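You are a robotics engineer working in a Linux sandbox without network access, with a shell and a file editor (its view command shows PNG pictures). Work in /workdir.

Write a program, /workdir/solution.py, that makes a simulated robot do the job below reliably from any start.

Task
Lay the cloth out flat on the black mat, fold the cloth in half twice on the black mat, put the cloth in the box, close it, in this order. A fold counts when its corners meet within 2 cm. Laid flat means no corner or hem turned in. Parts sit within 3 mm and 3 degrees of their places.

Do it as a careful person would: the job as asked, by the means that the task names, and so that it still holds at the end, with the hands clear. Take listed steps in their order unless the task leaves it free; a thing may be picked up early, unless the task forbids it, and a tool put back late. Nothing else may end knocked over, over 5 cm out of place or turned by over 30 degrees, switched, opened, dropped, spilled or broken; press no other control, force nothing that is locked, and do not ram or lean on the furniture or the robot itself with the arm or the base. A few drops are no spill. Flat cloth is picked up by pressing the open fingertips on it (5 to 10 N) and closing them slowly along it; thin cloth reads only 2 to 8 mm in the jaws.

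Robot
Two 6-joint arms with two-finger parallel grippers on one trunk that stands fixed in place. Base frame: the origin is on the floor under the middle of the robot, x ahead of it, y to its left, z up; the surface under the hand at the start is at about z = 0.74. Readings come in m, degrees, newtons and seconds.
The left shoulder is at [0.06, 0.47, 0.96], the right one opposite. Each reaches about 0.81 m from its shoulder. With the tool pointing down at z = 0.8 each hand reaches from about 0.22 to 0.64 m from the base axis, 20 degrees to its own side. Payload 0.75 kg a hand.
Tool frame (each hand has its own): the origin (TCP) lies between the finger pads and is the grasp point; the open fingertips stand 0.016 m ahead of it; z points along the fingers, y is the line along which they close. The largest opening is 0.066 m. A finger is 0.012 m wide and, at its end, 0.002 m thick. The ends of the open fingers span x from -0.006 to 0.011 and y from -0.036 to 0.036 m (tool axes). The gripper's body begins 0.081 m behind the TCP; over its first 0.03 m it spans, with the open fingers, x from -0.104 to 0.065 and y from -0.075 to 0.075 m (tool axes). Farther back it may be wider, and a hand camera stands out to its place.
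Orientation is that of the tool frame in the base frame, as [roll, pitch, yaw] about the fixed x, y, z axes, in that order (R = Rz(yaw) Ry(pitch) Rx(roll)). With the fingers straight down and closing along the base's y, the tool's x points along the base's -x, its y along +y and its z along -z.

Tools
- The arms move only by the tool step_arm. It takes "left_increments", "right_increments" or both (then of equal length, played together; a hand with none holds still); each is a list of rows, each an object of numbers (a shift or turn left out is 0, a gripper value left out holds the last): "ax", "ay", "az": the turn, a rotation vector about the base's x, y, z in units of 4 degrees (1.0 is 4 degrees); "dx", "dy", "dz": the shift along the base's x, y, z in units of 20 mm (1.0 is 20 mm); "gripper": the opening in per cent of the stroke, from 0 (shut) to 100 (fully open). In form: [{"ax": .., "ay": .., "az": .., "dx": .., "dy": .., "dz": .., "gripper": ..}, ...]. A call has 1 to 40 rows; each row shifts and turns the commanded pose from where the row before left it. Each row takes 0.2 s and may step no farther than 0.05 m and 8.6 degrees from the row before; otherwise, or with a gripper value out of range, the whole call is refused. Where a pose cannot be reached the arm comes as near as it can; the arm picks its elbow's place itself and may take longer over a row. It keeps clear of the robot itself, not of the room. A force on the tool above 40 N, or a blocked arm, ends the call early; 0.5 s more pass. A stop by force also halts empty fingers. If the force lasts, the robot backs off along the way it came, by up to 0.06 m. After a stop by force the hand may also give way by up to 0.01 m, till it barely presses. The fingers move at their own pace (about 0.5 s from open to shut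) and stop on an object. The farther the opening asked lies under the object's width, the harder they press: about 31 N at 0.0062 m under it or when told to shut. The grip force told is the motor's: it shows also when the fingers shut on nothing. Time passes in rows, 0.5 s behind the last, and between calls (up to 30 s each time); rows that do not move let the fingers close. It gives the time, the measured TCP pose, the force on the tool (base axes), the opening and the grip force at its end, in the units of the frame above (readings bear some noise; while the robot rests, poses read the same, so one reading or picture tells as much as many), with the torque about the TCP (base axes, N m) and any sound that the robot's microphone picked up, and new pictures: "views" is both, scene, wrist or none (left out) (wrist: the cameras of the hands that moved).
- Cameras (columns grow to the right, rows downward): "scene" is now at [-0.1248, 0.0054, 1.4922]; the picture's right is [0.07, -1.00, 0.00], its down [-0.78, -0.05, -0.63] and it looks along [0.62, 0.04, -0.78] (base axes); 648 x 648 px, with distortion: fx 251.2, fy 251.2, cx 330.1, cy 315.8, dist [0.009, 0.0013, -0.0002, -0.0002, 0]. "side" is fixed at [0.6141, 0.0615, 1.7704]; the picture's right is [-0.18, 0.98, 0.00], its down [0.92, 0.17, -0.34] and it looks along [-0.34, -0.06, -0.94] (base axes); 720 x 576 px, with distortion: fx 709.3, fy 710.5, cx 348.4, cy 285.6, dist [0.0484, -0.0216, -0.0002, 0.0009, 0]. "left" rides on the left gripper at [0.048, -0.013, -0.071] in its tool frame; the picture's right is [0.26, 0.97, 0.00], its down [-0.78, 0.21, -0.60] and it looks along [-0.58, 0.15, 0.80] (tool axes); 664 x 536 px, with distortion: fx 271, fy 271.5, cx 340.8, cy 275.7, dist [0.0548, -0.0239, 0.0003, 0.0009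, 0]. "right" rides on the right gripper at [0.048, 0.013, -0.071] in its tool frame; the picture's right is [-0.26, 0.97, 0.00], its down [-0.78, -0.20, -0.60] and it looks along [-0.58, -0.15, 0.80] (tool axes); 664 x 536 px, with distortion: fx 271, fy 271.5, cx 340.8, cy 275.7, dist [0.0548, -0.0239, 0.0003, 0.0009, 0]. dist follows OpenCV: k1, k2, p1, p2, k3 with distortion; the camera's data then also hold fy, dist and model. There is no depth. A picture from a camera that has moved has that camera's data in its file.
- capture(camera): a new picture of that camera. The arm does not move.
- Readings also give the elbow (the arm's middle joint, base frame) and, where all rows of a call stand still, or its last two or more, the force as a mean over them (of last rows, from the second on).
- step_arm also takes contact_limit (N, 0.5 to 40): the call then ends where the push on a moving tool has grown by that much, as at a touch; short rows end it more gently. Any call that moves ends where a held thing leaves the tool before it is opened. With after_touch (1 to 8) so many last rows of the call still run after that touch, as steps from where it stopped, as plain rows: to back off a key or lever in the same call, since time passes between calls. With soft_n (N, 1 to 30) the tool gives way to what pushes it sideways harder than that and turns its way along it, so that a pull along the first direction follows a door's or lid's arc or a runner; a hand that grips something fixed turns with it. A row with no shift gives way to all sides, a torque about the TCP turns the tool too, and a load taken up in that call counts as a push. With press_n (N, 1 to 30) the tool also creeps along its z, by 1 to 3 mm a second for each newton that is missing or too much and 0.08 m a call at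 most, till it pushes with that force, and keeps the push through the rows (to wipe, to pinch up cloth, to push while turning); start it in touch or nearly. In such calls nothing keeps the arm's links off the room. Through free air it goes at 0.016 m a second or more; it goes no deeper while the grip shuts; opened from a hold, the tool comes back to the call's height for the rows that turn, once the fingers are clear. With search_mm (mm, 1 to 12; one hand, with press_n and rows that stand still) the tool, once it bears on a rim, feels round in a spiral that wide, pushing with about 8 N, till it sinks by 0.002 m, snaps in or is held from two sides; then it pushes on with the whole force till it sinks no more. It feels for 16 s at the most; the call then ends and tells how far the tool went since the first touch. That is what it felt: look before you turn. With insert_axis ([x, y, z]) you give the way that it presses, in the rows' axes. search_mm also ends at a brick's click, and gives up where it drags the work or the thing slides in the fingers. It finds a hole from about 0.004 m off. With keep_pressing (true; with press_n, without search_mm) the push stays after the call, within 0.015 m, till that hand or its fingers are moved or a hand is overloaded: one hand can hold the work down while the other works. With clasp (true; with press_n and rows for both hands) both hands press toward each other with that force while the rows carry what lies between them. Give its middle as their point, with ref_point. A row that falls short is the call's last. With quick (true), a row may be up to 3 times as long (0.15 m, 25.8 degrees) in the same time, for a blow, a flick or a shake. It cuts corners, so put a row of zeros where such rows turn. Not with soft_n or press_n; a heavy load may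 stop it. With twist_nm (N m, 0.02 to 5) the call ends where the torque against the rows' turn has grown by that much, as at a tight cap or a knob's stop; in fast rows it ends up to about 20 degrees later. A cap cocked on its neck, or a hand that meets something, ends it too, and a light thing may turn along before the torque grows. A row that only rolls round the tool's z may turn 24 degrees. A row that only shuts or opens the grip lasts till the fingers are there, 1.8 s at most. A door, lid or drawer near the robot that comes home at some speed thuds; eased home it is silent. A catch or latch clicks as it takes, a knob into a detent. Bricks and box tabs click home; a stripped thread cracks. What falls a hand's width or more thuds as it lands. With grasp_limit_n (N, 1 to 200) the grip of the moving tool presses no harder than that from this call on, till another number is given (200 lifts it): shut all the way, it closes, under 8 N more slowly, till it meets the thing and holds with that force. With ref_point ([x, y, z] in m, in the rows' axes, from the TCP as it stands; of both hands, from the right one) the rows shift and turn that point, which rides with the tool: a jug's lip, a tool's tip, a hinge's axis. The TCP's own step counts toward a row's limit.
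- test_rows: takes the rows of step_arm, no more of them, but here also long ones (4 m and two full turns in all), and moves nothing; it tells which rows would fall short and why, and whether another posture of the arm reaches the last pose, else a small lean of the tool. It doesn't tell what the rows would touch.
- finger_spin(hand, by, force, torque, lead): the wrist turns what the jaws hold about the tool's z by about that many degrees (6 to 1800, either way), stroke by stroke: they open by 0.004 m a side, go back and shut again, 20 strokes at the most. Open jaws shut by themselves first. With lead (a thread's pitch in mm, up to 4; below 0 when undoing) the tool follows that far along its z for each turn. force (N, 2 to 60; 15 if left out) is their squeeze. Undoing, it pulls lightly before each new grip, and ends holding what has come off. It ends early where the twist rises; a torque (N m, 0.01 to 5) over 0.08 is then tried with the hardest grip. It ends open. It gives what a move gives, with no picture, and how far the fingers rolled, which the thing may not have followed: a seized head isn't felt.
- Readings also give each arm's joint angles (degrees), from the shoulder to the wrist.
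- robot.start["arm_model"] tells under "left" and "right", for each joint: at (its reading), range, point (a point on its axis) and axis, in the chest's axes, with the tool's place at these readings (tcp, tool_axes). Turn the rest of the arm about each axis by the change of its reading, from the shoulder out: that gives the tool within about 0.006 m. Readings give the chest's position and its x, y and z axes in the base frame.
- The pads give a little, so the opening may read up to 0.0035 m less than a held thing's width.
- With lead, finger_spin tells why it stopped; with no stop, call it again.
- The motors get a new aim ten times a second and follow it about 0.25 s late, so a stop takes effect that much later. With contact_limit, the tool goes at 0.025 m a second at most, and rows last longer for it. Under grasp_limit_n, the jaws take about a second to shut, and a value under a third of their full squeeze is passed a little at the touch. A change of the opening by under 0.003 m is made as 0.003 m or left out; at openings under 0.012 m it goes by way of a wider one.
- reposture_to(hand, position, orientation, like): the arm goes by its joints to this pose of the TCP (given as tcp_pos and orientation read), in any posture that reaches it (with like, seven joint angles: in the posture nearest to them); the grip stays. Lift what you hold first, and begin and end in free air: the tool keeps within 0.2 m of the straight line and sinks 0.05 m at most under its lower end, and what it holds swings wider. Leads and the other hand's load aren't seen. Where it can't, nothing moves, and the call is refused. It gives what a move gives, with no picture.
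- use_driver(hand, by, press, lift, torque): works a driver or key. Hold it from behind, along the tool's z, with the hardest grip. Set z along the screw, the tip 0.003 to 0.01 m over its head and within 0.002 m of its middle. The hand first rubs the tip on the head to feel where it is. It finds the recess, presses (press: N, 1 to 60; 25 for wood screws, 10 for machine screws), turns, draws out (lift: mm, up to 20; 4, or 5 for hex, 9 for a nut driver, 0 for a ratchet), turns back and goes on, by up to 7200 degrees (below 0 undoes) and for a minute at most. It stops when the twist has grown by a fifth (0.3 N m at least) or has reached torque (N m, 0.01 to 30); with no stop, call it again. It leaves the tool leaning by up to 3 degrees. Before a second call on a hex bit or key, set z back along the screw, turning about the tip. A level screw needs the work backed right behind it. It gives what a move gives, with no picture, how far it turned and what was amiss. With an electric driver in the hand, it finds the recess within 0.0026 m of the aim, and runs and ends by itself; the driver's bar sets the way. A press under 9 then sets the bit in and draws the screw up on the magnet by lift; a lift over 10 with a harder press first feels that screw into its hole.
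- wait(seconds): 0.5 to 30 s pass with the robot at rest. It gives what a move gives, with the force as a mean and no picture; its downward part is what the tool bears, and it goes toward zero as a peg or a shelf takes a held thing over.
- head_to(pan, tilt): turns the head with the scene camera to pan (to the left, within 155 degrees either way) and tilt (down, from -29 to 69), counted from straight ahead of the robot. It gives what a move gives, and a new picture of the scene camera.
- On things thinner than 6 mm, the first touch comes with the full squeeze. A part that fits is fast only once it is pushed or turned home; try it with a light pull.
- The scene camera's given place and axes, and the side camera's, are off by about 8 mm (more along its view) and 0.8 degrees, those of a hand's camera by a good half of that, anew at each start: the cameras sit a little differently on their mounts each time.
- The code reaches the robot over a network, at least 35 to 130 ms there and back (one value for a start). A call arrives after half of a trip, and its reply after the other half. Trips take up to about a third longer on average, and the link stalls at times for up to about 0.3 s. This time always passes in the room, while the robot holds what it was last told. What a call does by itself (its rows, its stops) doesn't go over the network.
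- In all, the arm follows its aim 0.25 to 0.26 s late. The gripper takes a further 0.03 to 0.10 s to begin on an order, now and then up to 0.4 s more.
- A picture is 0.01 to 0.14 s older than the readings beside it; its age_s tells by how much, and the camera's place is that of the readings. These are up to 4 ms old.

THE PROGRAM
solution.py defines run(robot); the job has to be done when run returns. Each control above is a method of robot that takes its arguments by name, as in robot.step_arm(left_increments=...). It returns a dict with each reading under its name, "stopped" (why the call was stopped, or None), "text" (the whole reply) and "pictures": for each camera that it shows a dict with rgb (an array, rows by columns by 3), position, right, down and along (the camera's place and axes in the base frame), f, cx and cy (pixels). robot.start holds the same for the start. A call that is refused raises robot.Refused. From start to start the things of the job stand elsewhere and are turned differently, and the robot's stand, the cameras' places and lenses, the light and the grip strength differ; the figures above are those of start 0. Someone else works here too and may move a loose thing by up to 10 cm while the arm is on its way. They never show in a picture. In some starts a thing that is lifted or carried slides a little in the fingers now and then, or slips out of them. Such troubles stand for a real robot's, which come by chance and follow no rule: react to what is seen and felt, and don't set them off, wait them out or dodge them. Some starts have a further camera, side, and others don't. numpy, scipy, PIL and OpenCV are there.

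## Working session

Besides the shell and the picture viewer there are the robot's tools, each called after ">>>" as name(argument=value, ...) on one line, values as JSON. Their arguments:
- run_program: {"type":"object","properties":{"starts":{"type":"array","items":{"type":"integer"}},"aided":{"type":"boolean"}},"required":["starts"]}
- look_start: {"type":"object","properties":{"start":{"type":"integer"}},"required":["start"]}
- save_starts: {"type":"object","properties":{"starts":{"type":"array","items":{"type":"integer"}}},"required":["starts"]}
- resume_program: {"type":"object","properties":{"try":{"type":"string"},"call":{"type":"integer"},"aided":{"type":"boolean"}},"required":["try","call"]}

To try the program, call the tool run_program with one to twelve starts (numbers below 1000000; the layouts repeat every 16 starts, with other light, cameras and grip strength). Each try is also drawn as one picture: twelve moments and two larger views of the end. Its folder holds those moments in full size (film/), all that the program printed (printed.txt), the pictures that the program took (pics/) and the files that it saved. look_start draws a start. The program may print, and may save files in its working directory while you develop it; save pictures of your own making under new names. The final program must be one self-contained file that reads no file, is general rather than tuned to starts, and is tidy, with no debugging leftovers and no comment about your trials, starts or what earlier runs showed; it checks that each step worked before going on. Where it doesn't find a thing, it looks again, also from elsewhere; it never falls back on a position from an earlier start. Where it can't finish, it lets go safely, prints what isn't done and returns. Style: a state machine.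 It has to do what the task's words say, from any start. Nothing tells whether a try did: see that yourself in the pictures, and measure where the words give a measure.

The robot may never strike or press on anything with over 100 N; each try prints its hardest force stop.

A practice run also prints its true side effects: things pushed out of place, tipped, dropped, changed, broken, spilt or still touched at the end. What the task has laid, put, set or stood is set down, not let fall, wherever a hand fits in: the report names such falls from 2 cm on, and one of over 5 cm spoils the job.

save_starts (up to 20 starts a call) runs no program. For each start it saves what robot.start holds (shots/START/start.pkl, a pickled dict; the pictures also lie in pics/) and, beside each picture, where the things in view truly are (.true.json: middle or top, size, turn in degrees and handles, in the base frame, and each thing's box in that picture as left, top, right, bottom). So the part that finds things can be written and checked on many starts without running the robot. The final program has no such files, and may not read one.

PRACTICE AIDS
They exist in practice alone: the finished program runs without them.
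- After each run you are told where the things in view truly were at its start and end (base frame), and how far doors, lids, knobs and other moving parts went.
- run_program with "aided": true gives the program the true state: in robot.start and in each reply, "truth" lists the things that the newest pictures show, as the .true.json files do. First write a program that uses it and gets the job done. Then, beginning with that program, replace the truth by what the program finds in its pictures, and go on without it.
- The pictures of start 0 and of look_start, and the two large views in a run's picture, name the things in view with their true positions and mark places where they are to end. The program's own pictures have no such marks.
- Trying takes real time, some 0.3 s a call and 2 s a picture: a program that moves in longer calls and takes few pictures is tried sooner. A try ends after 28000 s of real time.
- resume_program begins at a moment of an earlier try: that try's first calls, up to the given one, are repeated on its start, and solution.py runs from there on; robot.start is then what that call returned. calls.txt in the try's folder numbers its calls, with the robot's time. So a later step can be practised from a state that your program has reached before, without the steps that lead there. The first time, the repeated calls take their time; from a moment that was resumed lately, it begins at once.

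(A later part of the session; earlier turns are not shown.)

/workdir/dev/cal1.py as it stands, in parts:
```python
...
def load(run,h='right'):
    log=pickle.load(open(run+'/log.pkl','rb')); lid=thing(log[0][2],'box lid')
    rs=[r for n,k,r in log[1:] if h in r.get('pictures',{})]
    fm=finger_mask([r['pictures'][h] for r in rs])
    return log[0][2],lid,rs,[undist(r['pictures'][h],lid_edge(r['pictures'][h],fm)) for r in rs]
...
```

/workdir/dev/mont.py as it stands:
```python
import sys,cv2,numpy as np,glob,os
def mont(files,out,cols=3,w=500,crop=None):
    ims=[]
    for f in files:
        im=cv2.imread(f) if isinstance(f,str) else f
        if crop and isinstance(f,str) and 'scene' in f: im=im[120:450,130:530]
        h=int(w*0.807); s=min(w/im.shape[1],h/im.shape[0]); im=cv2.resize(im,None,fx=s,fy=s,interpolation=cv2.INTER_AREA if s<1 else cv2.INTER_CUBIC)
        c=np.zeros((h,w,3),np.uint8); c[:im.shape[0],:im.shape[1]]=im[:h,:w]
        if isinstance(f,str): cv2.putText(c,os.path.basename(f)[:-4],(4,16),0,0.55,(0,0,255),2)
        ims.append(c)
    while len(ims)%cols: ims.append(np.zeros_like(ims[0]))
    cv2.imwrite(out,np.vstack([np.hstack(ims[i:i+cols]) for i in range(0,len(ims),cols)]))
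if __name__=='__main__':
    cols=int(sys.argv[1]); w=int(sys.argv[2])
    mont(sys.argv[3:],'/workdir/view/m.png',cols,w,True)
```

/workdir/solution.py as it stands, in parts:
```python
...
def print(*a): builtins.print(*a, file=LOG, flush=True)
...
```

```bash
cd /workdir; mkdir -p src; cat > src/a_head.py <<'E'
"""Spread a crumpled cloth, fold it twice, put it in its box and close the box."""
import math

import cv2
import numpy as np
from scipy import ndimage
from scipy.optimize import least_squares
from scipy.spatial import ConvexHull
from scipy.spatial.transform import Rotation

SIDES = ("left", "right")
SIGN = {"left": 1.0, "right": -1.0}
OTHER = {"left": "right", "right": "left"}
UP = np.array([0.0, 0.0, 1.0])

TABLE = 0.740                 # height of the mat
TIP = 0.016                   # fingertips ahead of the TCP
STROKE = 0.066                # largest opening of the jaws
BOX_HALF, BOX_HEIGHT = 0.108, 0.060
LID_PLATE = (0.010, 0.014)    # lower and upper face of the lid's plate over its foot


class Trouble(Exception):
    """A step cannot be carried out."""


# ---------------------------------------------------------------- geometry

def rot_x(deg):
    c, s = math.cos(math.radians(deg)), math.sin(math.radians(deg))
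    return np.array([[1, 0, 0], [0, c, -s], [0, s, c]])


def rot_y(deg):
    c, s = math.cos(math.radians(deg)), math.sin(math.radians(deg))
    return np.array([[c, 0, s], [0, 1, 0], [-s, 0, c]])


def rot_z(deg):
    c, s = math.cos(math.radians(deg)), math.sin(math.radians(deg))
    return np.array([[c, -s, 0], [s, c, 0], [0, 0, 1]])


def turn(vector):
    """Matrix of a rotation vector in degrees."""
    return cv2.Rodrigues(np.radians(np.asarray(vector, float)))[0]


def turn_vector(matrix):
    return Rotation.from_matrix(matrix).as_rotvec(degrees=True)


def norm(v):
    return float(np.linalg.norm(v))


def unit(v):
    return np.asarray(v, float) / max(norm(v), 1e-9)


def heading(v):
    return math.degrees(math.atan2(v[1], v[0]))


def direction(deg):
    return np.array([math.cos(math.radians(deg)), math.sin(math.radians(deg))])


def across(v):
    return np.array([-v[1], v[0]])


def wrap(deg, period=360.0):
    return (deg + period / 2) % period - period / 2


def at_height(xy, z):
    return np.array([xy[0], xy[1], z], float)


def hand_axes(closing, lean=0.0):
    """Fingers down, closing along the heading `closing`, leaned about that line."""
    return rot_z(closing - 90.0) @ rot_y(180.0 - lean)


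def square(place, half):
    """The four corners of a square at place = (x, y, yaw)."""
    u = direction(place[2]) * half
    return np.array([place[:2] + a * u + b * across(u) for a, b in ((1, 1), (-1, 1), (-1, -1), (1, -1))])

E
cat > src/b_arm.py <<'E'

# ---------------------------------------------------------------- arms

class Arm:
    """Kinematics of one arm, with its calibration and the state of its soft joints.

    Joints (degrees): waist, shoulder, elbow, forearm roll, wrist pitch, wrist roll.
    """
    LOW = np.array([-110.0, -60.0, 6.0, -80.0, 10.0, -165.0])
    HIGH = np.array([110.0, 77.5, 150.0, 80.0, 118.0, 165.0])
    BAND = np.array([0.12, 0.92, 0.42, 0.10, 0.15, 0.12])       # half the dead band of friction
    GIVE = np.array([1.3, 0.45, 0.40, 5.0, 1.5, 5.0])           # degrees per N m

    def __init__(self, side, start):
        model = start["arm_model"][side]
        points = np.array(model["point"])
        self.side = side
        self.shoulder = points[1] + np.array(start["chest position"])
        self.upper = norm(points[3] - points[1])
        self.fore = norm(points[5] - points[3])
        self.hand = norm(model["tcp"] - points[5])
        self.offsets = np.zeros(6)          # true minus read joint angles
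        self.slack = np.zeros(6)            # where each joint stands in its dead band, -1 to 1
        self.read(start)
        self.rebase()
        picture = start["pictures"][side]
        p, R = self.forward(self.q)
        self.lens = picture
        self.mount = (R.T @ (np.array(picture["position"]) - p), R.T @ camera_axes(picture))

    def frames(self, q):
        a = rot_z(q[0]) @ rot_y(q[1])
        b = a @ rot_y(q[2])
        c = b @ rot_z(q[3])
        R = c @ rot_y(q[4]) @ rot_z(q[5])
        elbow = self.shoulder + a[:, 2] * self.upper
        wrist = elbow + b[:, 2] * self.fore
        axes = np.array([UP, a[:, 1], a[:, 1], b[:, 2], c[:, 1], R[:, 2]])
        points = np.array([self.shoulder, self.shoulder, elbow, wrist, wrist, wrist])
        return wrist + R[:, 2] * self.hand, R, axes, points

    def forward(self, q):
        return self.frames(q)[:2]

    def inverse(self, p, R):
        w = p - R[:, 2] * self.hand - self.shoulder
        cos = (w @ w - self.upper ** 2 - self.fore ** 2) / (2 * self.upper * self.fore)
        elbow = math.acos(min(1.0, max(-1.0, cos)))
        shoulder = math.atan2(math.hypot(w[0], w[1]), w[2]) - math.atan2(
            self.fore * math.sin(elbow), self.upper + self.fore * math.cos(elbow))
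        waist, shoulder, elbow = heading(w), math.degrees(shoulder), math.degrees(elbow)
        W = (rot_z(waist) @ rot_y(shoulder + elbow)).T @ R
        wrist = (math.atan2(W[1, 2], W[0, 2]), math.acos(min(1.0, max(-1.0, W[2, 2]))),
                 math.atan2(W[2, 1], -W[2, 0]))
        return np.r_[waist, shoulder, elbow, np.degrees(wrist)]

    def joints_for(self, p, R):
        """The joint readings at which the tool truly has this pose."""
        return self.inverse(p, R) - self.offsets

    def margin(self, p, R):
        """Degrees left to the nearest joint limit; below zero where the pose is out of reach."""
        q = self.joints_for(p, R)
        return float(min((q - self.LOW).min(), (self.HIGH - q).min()))

    @staticmethod
    def sag(q):
        a, b, c = np.sin(np.radians([q[1], q[1] + q[2], q[1] + q[2] + q[4]]))
        return np.array([0.0, 0.85 * a + 0.95 * b, 0.28 * b, 0.0, 0.2 * c, 0.0])

    def read(self, reply):
        R = Rotation.from_euler("xyz", reply[self.side + "_orientation"], degrees=True).as_matrix()
        self.q = self.inverse(np.array(reply[self.side + "_tcp_pos"]), R)
        self.p, self.R = self.forward(self.q + self.offsets)
        self.opening = reply[self.side + "_opening"]
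        self.force = np.array(reply.get(self.side + "_mean force", reply[self.side + "_wrist_force"]))

    def rebase(self):
        """In free air, the motors' aim follows from where the arm has come to rest."""
        self.goal = self.q.copy()
        self.aim = self.q - self.sag(self.q) + self.BAND * self.slack

    def rows(self, path):
        """Rows for step_arm along (joints, opening, push) steps, made good for sag and friction."""
        rows = []
        p0, R0 = self.forward(self.aim)
        for q, opening, push in path:
            bend = np.zeros(6)
            if push:
                p, _, axes, points = self.frames(q)
                bend = self.GIVE * np.einsum("ij,ij->i", np.cross(points - p, UP * push), axes)
            moving = np.abs(q - self.goal) > 0.04
            self.slack = np.where(moving, np.sign(q - self.goal), self.slack)
            self.goal = np.where(moving, q, self.goal)
            self.aim = q - self.sag(q) + self.BAND * self.slack + bend
            p1, R1 = self.forward(self.aim)
            shift, twist = (p1 - p0) / 0.02, turn_vector(R1 @ R0.T) / 4.0
            shift *= min(1.0, 2.45 / max(norm(shift), 1e-9))
            twist *= min(1.0, 2.1 / max(norm(twist), 1e-9))
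            p0, R0 = p0 + shift * 0.02, turn(twist * 4.0) @ R0
            row = dict(zip(("dx", "dy", "dz", "ax", "ay", "az"), map(float, np.r_[shift, twist])))
            if opening is not None:
                row["gripper"] = float(np.clip(100.0 * opening / STROKE, 0.0, 100.0))
            rows.append(row)
        self.aim = self.inverse(p0, R0)
        return rows

    def camera_pose(self, q=None):
        p, R = self.forward((self.q if q is None else q) + self.offsets)
        return p + R @ self.mount[0], R @ self.mount[1]


# ---------------------------------------------------------------- cameras

def camera_axes(picture):
    u, _, v = np.linalg.svd(np.array([picture["right"], picture["down"], picture["along"]], float).T)
    return u @ v


class View:
    """A picture with the pose of its camera."""

    def __init__(self, name, picture, pose, q=None, opening=None):
        self.name, self.q, self.opening = name, q, opening
        self.rgb = np.asarray(picture["rgb"])
        self.C, self.R = pose
        self.f = picture["f"]
        self.K = np.array([[self.f, 0, picture["cx"]], [0, picture.get("fy", self.f), picture["cy"]], [0, 0, 1.0]])
        self.dist = np.array(picture.get("dist", np.zeros(5)), float)
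        self.free = np.ones(self.rgb.shape[:2], bool)       # pixels that no finger covers

    def project(self, points):
        c = (np.asarray(points, float).reshape(-1, 3) - self.C) @ self.R
        x = c[:, :2] / np.maximum(c[:, 2:], 1e-3)
        r2 = np.minimum((x * x).sum(1, keepdims=True), 2.6)
        k1, k2, p1, p2, k3 = self.dist
        xy = x[:, :1] * x[:, 1:]
        tangential = np.hstack([2 * p1 * xy + p2 * (r2 + 2 * x[:, :1] ** 2), 2 * p2 * xy + p1 * (r2 + 2 * x[:, 1:] ** 2)])
        x = x * (1 + r2 * (k1 + r2 * (k2 + r2 * k3))) + np.where(r2 < 2.6, tangential, 0.0)
        return x * [self.K[0, 0], self.K[1, 1]] + self.K[:2, 2]

    def normalised(self, pixels):
        return cv2.undistortPoints(np.asarray(pixels, float).reshape(-1, 1, 2), self.K, self.dist).reshape(-1, 2)

    def rays(self, pixels):
        x = self.normalised(pixels)
        return np.c_[x, np.ones(len(x))] @ self.R.T

    def on_plane(self, pixels, z):
        d = self.rays(pixels)
        return self.C + d * (z - self.C[2]) / np.minimum(d[:, 2:], -1e-3)

    def region(self, points):
        """Mask of the convex hull of these points in space."""
        mask = np.zeros(self.rgb.shape[:2], np.uint8)
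        hull = cv2.convexHull(np.clip(self.project(points), -4000, 4000).astype(np.int32))
        return cv2.fillConvexPoly(mask, hull, 1) > 0


def finger_points(opening, side):
    """Points in the tool frame whose hull holds one finger (side is 1 or -1)."""
    levels = ((0.018, -0.009, 0.013, 0.006), (-0.02, -0.018, 0.021, 0.028), (-0.05, -0.03, 0.027, 0.045))
    return np.array([[x, side * (opening / 2 + y), z] for z, x0, x1, wide in levels
                     for x in (x0, x1) for y in (-0.003, wide)])


# ---------------------------------------------------------------- the robot

class Rig:
    """Moves the arms in true base coordinates and takes calibrated pictures."""

    def __init__(self, robot):
        self.robot = robot
        self.arms = {side: Arm(side, robot.start) for side in SIDES}
        self.scene_error = np.zeros(6)
        self.reply = robot.start
        self.stopped = None

    def take(self, reply):
        self.reply = reply
        for arm in self.arms.values():
            arm.read(reply)

    def play(self, paths, contact=False, **options):
        """Runs equally long paths of (joints, opening, push); False if the robot stopped early."""
        length = len(next(iter(paths.values())))
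        for first in range(0, length, 40):
            rows = {side + "_increments": self.arms[side].rows(path[first:first + 40]) for side, path in paths.items()}
            self.take(self.robot.step_arm(**rows, **options))
            self.stopped = self.reply["stopped"]
            if self.stopped:
                break
        if self.stopped or not contact:
            for side in paths:
                self.arms[side].rebase()
        return not self.stopped

    def follow(self, routes, opening=None, step=0.025, twist=6.0, rest=1, **options):
        """Straight lines through the poses (p, R) of each hand's route, the hands in step."""
        starts = {side: self.arms[side].forward(self.arms[side].goal + self.arms[side].offsets) for side in routes}
        paths = {side: [] for side in routes}
        for leg in range(len(next(iter(routes.values())))):
            moves = {side: (route[leg][0] - starts[side][0], turn_vector(route[leg][1] @ starts[side][1].T))
                     for side, route in routes.items()}
            count = max(1, math.ceil(max(max(norm(d) / step, norm(w) / twist) for d, w in moves.values())))
            for side, (d, w) in moves.items():
                p, R = starts[side]
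                paths[side] += [(self.arms[side].joints_for(p + d * t, turn(w * t) @ R), opening, 0.0)
                                for t in np.arange(1, count + 1) / count]
                starts[side] = routes[side][leg]
        return self.play({side: path + path[-1:] * rest for side, path in paths.items()}, **options)

    def go(self, poses, **options):
        return self.follow({side: [pose] for side, pose in poses.items()}, **options)

    def settle(self, poses, within=0.0012, tries=3, **options):
        """Goes to these poses and corrects what is left."""
        for _ in range(tries):
            if not self.go(poses, **options):
                return False
            if all(norm(self.arms[side].p - p) < within for side, (p, _) in poses.items()):
                break
        return True

    def swing(self, poses, opening=None, rest=1):
        """Moves through free air by the joints."""
        goals = {side: self.arms[side].joints_for(*pose) for side, pose in poses.items()}
        count = 1
        for side, q in goals.items():
            arm = self.arms[side]
            way = [arm.forward(arm.goal + (q - arm.goal) * t) for t in np.linspace(0, 1, 9)]
            for (p0, R0), (p1, R1) in zip(way, way[1:]):
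                count = max(count, math.ceil(8 * max(norm(p1 - p0) / 0.04, norm(turn_vector(R1 @ R0.T)) / 7.8)))
        steps = np.r_[np.arange(1, count + 1) / count, np.ones(rest)]
        return self.play({side: [(self.arms[side].goal + (q - self.arms[side].goal) * t, opening, 0.0) for t in steps]
                          for side, q in goals.items()})

    def parked(self, side):
        arm = self.arms[side]
        return arm.shoulder + [0.25, -0.05 * SIGN[side], 0.06], hand_axes(90.0 - 11.0 * SIGN[side])

    def park(self, sides=SIDES, opening=None):
        self.swing({side: self.parked(side) for side in sides}, opening)

    def look(self, name):
        picture = self.robot.capture(camera=name)["pictures"][name]
        if name == "scene":
            return View(name, picture, self.scene_pose(picture, self.scene_error))
        arm = self.arms[name]
        view = View(name, picture, arm.camera_pose(), arm.q.copy(), arm.opening)
        p, R = arm.forward(arm.q + arm.offsets)
        for finger in (1, -1):
            view.free &= ~view.region(p + finger_points(arm.opening, finger) @ R.T)
        return view

    @staticmethod
    def scene_pose(picture, error):
        return np.array(picture["position"]) + error[:3] / 1000, turn(error[3:]) @ camera_axes(picture)

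    def viewpoint(self, side, target, distance, lean, roll, row=115):
        """Tool pose from which the hand's camera sees the target above the fingers."""
        arm = self.arms[side]
        ray = arm.mount[1] @ unit([0.0, (row - arm.lens["cy"]) / arm.lens["f"], 1.0])
        p = np.asarray(target, float)
        for _ in range(4):
            R = rot_z(heading(p - arm.shoulder)) @ rot_y(180.0 - lean) @ rot_z(roll)
            p = target - R @ (ray * distance + arm.mount[0])
        return p, R

E
cat > dev/devhdr.py <<'E'

import pickle, builtins, time as _time
np.set_printoptions(precision=4, suppress=True, linewidth=170)
LOG = open("log.txt", "w")
def log(*a): builtins.print(*a, file=LOG, flush=True)
def thing(r, n):
    t = [t for t in r.get('truth', []) if t['name'] == n]
    return t[0] if t else None
E
cat > dev/e6.py <<'E'
def run(robot):
    rig = Rig(robot); rig.park(opening=0.0)
    rig.take(robot.head_to(pan=0, tilt=45))
    views = [('both', rig.look('scene'))]
    c = {n: at_height(thing(robot.start, t)['centre'], 0.76) for n, t in (('lid', 'box lid'), ('box', 'cloth box'))}
    near = {'left': 'box', 'right': 'lid'}
    for d, lean, roll in ((0.42, 35, 0), (0.34, 20, 65), (0.30, -8, 40), (0.36, 5, -20), (0.33, 20, -70), (0.27, 10, 0)):
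        poses = {}
        for s in SIDES:
            for l in range(lean, 60, 4):
                poses[s] = rig.viewpoint(s, c[near[s]], d, l, roll * SIGN[s])
                if rig.arms[s].margin(*poses[s]) > 2: break
        rig.swing(poses, rest=2)
        for s in SIDES:
            log(s, l, poses[s][0], rig.arms[s].q.round(0), (rig.arms[s].p - poses[s][0]) * 1000, turn_vector(rig.arms[s].R @ poses[s][1].T), rig.stopped)
            views.append((near[s], rig.look(s)))
    for s in SIDES:
        rig.park()
        for d, roll in ((0.36, 0), (0.32, 50), (0.32, -50)):
            for l in range(0, 70, 3):
                pose = rig.viewpoint(s, c[near[OTHER[s]]], d, l, roll)
                if rig.arms[s].margin(*pose) > 2: break
            else: continue
            rig.swing({s: pose}, rest=2)
            log(s, l, pose[0], rig.arms[s].q.round(0), (rig.arms[s].p - pose[0]) * 1000, rig.stopped)
            views.append((near[OTHER[s]], rig.look(s)))
    rig.park()
    touches = []
    for s in SIDES:
        a = rig.arms[s]
        for xy in ([0.27, 0.1 * SIGN[s]],):
            R = hand_axes(90)
            rig.swing({s: (at_height(xy, 0.9), R)}, opening=0.04); rig.settle({s: (at_height(xy, 0.78), R)})
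            log('settled', (a.p - at_height(xy, 0.78)) * 1000)
            rig.go({s: (at_height(xy, 0.754), R)}, step=0.006, contact=True); log('down', a.p, a.force)
            for f in (0, 3, 6, 9, 12):
                rig.play({s: [(a.goal, None, f)] * 4}, contact=True); log('push', f, a.p, turn_vector(a.R @ R.T), a.force)
                if f == 6: touches.append((s, a.q.copy()))
            rig.go({s: (at_height(xy, 0.9), R)}); log('up', a.p)
        rig.park([s])
    pickle.dump(dict(views=[(k, v.__dict__) for k, v in views], start=robot.start, touches=touches), open('views.pkl', 'wb'))
E
cat src/a_head.py src/b_arm.py dev/devhdr.py dev/e6.py > solution.py; python3 -c "import solution"
```

```text
(no output)
```

>>> run_program(starts=[0,8,13,20], aided=true)

```text
start 0: the program ran to its end; ended at 90 s after 58 calls; force stops 0; side effects: none; picture: runs/008_start0/film.png
truly, at the start (base frame, m): cloth middle [0.454, 0.008, 0.764], its own corners [[0.368, 0.081, 0.741], [0.45, -0.004, 0.741], [0.454, -0.095, 0.751], [0.493, 0.087, 0.741]], 21% lying open; box top [0.416, 0.294, 0.744], turned -4.0 degrees; cloth box middle [0.416, 0.294, 0.77], turned -4.0 degrees; box lid middle [0.383, -0.254, 0.759], turned 94.0 degrees
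truly, at the end (base frame, m): cloth middle [0.454, 0.008, 0.764], its own corners [[0.368, 0.081, 0.741], [0.45, -0.004, 0.741], [0.454, -0.095, 0.751], [0.493, 0.087, 0.741]], 21% lying open; black mat top [0.483, 0.03, 0.74], turned -90.0 degrees; box top [0.416, 0.294, 0.744], turned -4.0 degrees; cloth box middle [0.416, 0.294, 0.77], turned -4.0 degrees; box lid middle [0.383, -0.254, 0.759], turned 94.0 degrees

start 8: the program ran to its end; ended at 91 s after 58 calls; force stops 0; side effects: none; picture: runs/008_start8/film.png
truly, at the start (base frame, m): cloth middle [0.515, 0.004, 0.765], its own corners [[0.417, 0.065, 0.741], [0.496, -0.016, 0.741], [0.524, -0.073, 0.741], [0.528, 0.066, 0.741]], 20% lying open; black mat top [0.533, -0.02, 0.74], turned -90.0 degrees; box top [0.467, 0.376, 0.744], turned -169.0 degrees; cloth box middle [0.467, 0.376, 0.77], turned -169.0 degrees; box lid middle [0.484, -0.312, 0.759], turned 31.0 degrees
truly, at the end (base frame, m): cloth middle [0.515, 0.004, 0.765], its own corners [[0.417, 0.065, 0.741], [0.496, -0.016, 0.741], [0.524, -0.073, 0.741], [0.528, 0.066, 0.741]], 20% lying open; black mat top [0.533, -0.02, 0.74], turned -90.0 degrees; box top [0.467, 0.376, 0.744], turned -169.0 degrees; cloth box middle [0.467, 0.376, 0.77], turned -169.0 degrees; box lid middle [0.484, -0.312, 0.759], turned 31.0 degrees

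start 13: the program ran to its end; ended at 94 s after 60 calls; force stops 0; side effects: none; picture: runs/008_start13/film.png
truly, at the start (base frame, m): cloth middle [0.499, -0.037, 0.764], its own corners [[0.409, 0.034, 0.741], [0.478, -0.05, 0.741], [0.505, -0.149, 0.741], [0.538, 0.042, 0.741]], 21% lying open; black mat top [0.533, -0.02, 0.74], turned -90.0 degrees; box top [0.517, 0.269, 0.744], turned -167.0 degrees; cloth box middle [0.517, 0.269, 0.77], turned -167.0 degrees; box lid middle [0.633, -0.274, 0.759], turned 101.0 degrees
truly, at the end (base frame, m): cloth middle [0.499, -0.037, 0.764], its own corners [[0.409, 0.034, 0.741], [0.478, -0.05, 0.741], [0.505, -0.149, 0.741], [0.538, 0.042, 0.741]], 21% lying open; black mat top [0.533, -0.02, 0.74], turned -90.0 degrees; box top [0.517, 0.269, 0.744], turned -167.0 degrees; cloth box middle [0.517, 0.269, 0.77], turned -167.0 degrees; box lid middle [0.633, -0.274, 0.759], turned 101.0 degrees

start 20: the program ran to its end; ended at 89 s after 56 calls; force stops 0; side effects: none; picture: runs/008_start20/film.png
truly, at the start (base frame, m): cloth middle [0.455, -0.025, 0.768], its own corners [[0.396, 0.062, 0.741], [0.44, -0.027, 0.741], [0.417, -0.121, 0.741], [0.533, 0.057, 0.75]], 18% lying open; black mat top [0.483, 0.03, 0.74], turned -90.0 degrees; box top [0.463, 0.39, 0.744], turned -78.0 degrees; cloth box middle [0.463, 0.39, 0.77], turned -78.0 degrees; box lid middle [0.455, -0.33, 0.759], turned 24.0 degrees
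truly, at the end (base frame, m): cloth middle [0.455, -0.025, 0.768], its own corners [[0.396, 0.062, 0.741], [0.44, -0.027, 0.741], [0.417, -0.121, 0.741], [0.533, 0.057, 0.75]], 18% lying open; black mat top [0.483, 0.03, 0.74], turned -90.0 degrees; box top [0.463, 0.39, 0.744], turned -78.0 degrees; cloth box middle [0.463, 0.39, 0.77], turned -78.0 degrees; box lid middle [0.455, -0.33, 0.759], turned 24.0 degrees
```

```bash
cd /workdir; cat runs/008_start8/log.txt | cut -c1-170; cat > dev/off.py <<'E'
import sys,glob,os,pickle,io
src=''.join(open(f).read() for f in sorted(glob.glob('/workdir/src/[a-y]_*.py')))
exec(src)
np.set_printoptions(precision=4, suppress=True, linewidth=170)
sys.path.insert(0,'/workdir/dev')
from mont import mont
def mkview(d):
    v=View.__new__(View); v.__dict__.update(d); return v
class FakeRobot:
    def __init__(s,start): s.start=start
def thing(r, n):
    t = [t for t in r.get('truth', []) if t['name'] == n]
    return t[0] if t else None
E
python3 - <<'E'
exec(open('/workdir/dev/off.py').read())
D=pickle.load(open('runs/008_start20/views.pkl','rb')); ims=[]
for k,d in D['views']:
    v=mkview(d); im=v.rgb[...,::-1].copy()
    cv2.drawContours(im,cv2.findContours((~v.free).astype(np.uint8),cv2.RETR_EXTERNAL,cv2.CHAIN_APPROX_NONE)[0],-1,(0,255,0),1)
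    ims.append(im)
mont([ims[0]]+ims[1:13:2]+ims[2:4:2]+ims[13:17],'view/m.png',4,440)
E
```

```text
left 35 [0.2779 0.4199 1.0467] [-13. -38. 126.   0.  57.   0.] [1.4207 1.0505 2.6091] [ 0.2745 -0.2678 -0.2529] None
right 35 [ 0.3018 -0.3805  1.0474] [ 19. -31. 123.   1.  52.  -1.] [ 1.7271 -2.811  -1.5355] [-0.1116  0.0653  0.1121] None
left 20 [0.3841 0.3863 1.0136] [-15.  -4. 107.   1.  58.  64.] [-0.1229 -1.1441 -4.4981] [0.4135 0.627  0.4221] None
right 20 [ 0.4027 -0.333   1.0144] [ 22.   2. 101.  -1.  58. -64.] [ 1.9551  0.2687 -1.2283] [-0.5155 -0.1249 -0.2917] None
left -8 [0.5114 0.3569 0.9824] [-14.  39.  53.   0.  95.  40.] [ 2.2997 -0.1098  4.7249] [ 0.0645 -0.6409 -0.3452] None
right -8 [ 0.5257 -0.2873  0.9833] [ 21.  47.  39.   0. 101. -41.] [-1.7142 -1.2365  3.421 ] [ 0.3416 -0.2522  0.3899] None
left 5 [0.4534 0.3858 1.0463] [-12.  16.  76.  -0.  83. -20.] [-1.7383 -0.6277 -0.6825] [-0.423   0.2405  0.144 ] None
right 5 [ 0.4718 -0.3234  1.0472] [20. 24. 65.  0. 86. 20.] [ 0.9973  1.8939 -1.1976] [-0.0106  0.3979 -0.0473] None
left 20 [0.3849 0.407  1.0017] [-11.  -5. 110.   0.  55. -70.] [ 0.3291  2.0402 -0.4788] [ 0.2358 -0.1562 -0.1219] None
right 20 [ 0.4065 -0.3537  1.0026] [ 19.   1. 104.  -0.  55.  71.] [-1.305   0.6962 -0.5679] [ 0.1259 -0.3014 -0.2922] None
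left 10 [0.4544 0.3841 0.9576] [-12.  16.  93.  -0.  60.  -0.] [-0.996  -0.6338 -2.3744] [-0.0541  0.2163  0.1345] None
right 10 [ 0.4725 -0.3218  0.9585] [20. 23. 84. -0. 64.  1.] [2.4    0.7325 1.5089] [-0.0334  0.0942 -0.4781] None
left 42 [ 0.3987 -0.1498  0.9806] [-61.  65.  18.  -0.  55.   0.] [ 0.3503 -0.5193 -0.9799] None
left 45 [ 0.3986 -0.1702  0.9437] [-62.  69.  19.   1.  48.  49.] [-0.0638 -0.3646 -4.186 ] None
left 45 [ 0.4132 -0.1571  0.9393] [-61.  67.  25.   1.  44. -51.] [-0.3438 -0.8534 -5.8072] None
right 48 [0.3797 0.1894 0.9608] [64. 68. 17.  0. 46.  0.] [-4.2369  1.5649  4.9525] None
right 51 [0.3957 0.2013 0.9212] [63. 76. 12.  1. 41. 49.] [ 2.9887 -1.2087 -2.8189] None
right 54 [0.3768 0.2055 0.9161] [ 65.  70.  27.  -1.  29. -50.] [ 1.0138 -2.1557 -8.7986] None
settled [-1.1 -0.4  1.2]
down [0.2696 0.0985 0.758 ] [-0.6  1.4 11.8]
push 0 [0.2696 0.0985 0.758 ] [-0.3003 -0.0992 -0.3003] [-0.99  1.11 11.81]
push 3 [0.2697 0.0986 0.7579] [-0.3997  0.101  -0.2996] [-1.55  1.09 15.79]
push 6 [0.2698 0.0985 0.7578] [-0.6    0.001 -0.2  ] [-1.86  1.23 23.15]
push 9 [0.2697 0.0985 0.7577] [-0.6    0.001 -0.2  ] [-0.21 -0.91 28.82]
push 12 [0.2697 0.0986 0.7577] [-0.6    0.001 -0.2  ] [-1.61  1.55 32.4 ]
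up [0.2689 0.0982 0.9022]
settled [ 0.3 -0.8  0.7]
down [ 0.2699 -0.0993  0.7554] [-2.5 -4.5  1.8]
push 0 [ 0.2702 -0.0989  0.7555] [ 0.0998 -0.2001 -0.0998] [-2.89 -4.52  1.43]
push 3 [ 0.2703 -0.0988  0.7545] [-0.0001 -0.1    -0.1   ] [-3.86 -5.62  7.32]
push 6 [ 0.2702 -0.0987  0.7544] [-0.1002 -0.1999 -0.1002] [-2.07 -3.87 13.66]
push 9 [ 0.2703 -0.0986  0.7544] [-0.1001 -0.0999 -0.1001] [-1.23 -3.8  18.87]
push 12 [ 0.2703 -0.0985  0.7543] [-0.1001 -0.0999 -0.1001] [-2.5  -5.6  24.18]
up [ 0.2694 -0.0979  0.9005]
```

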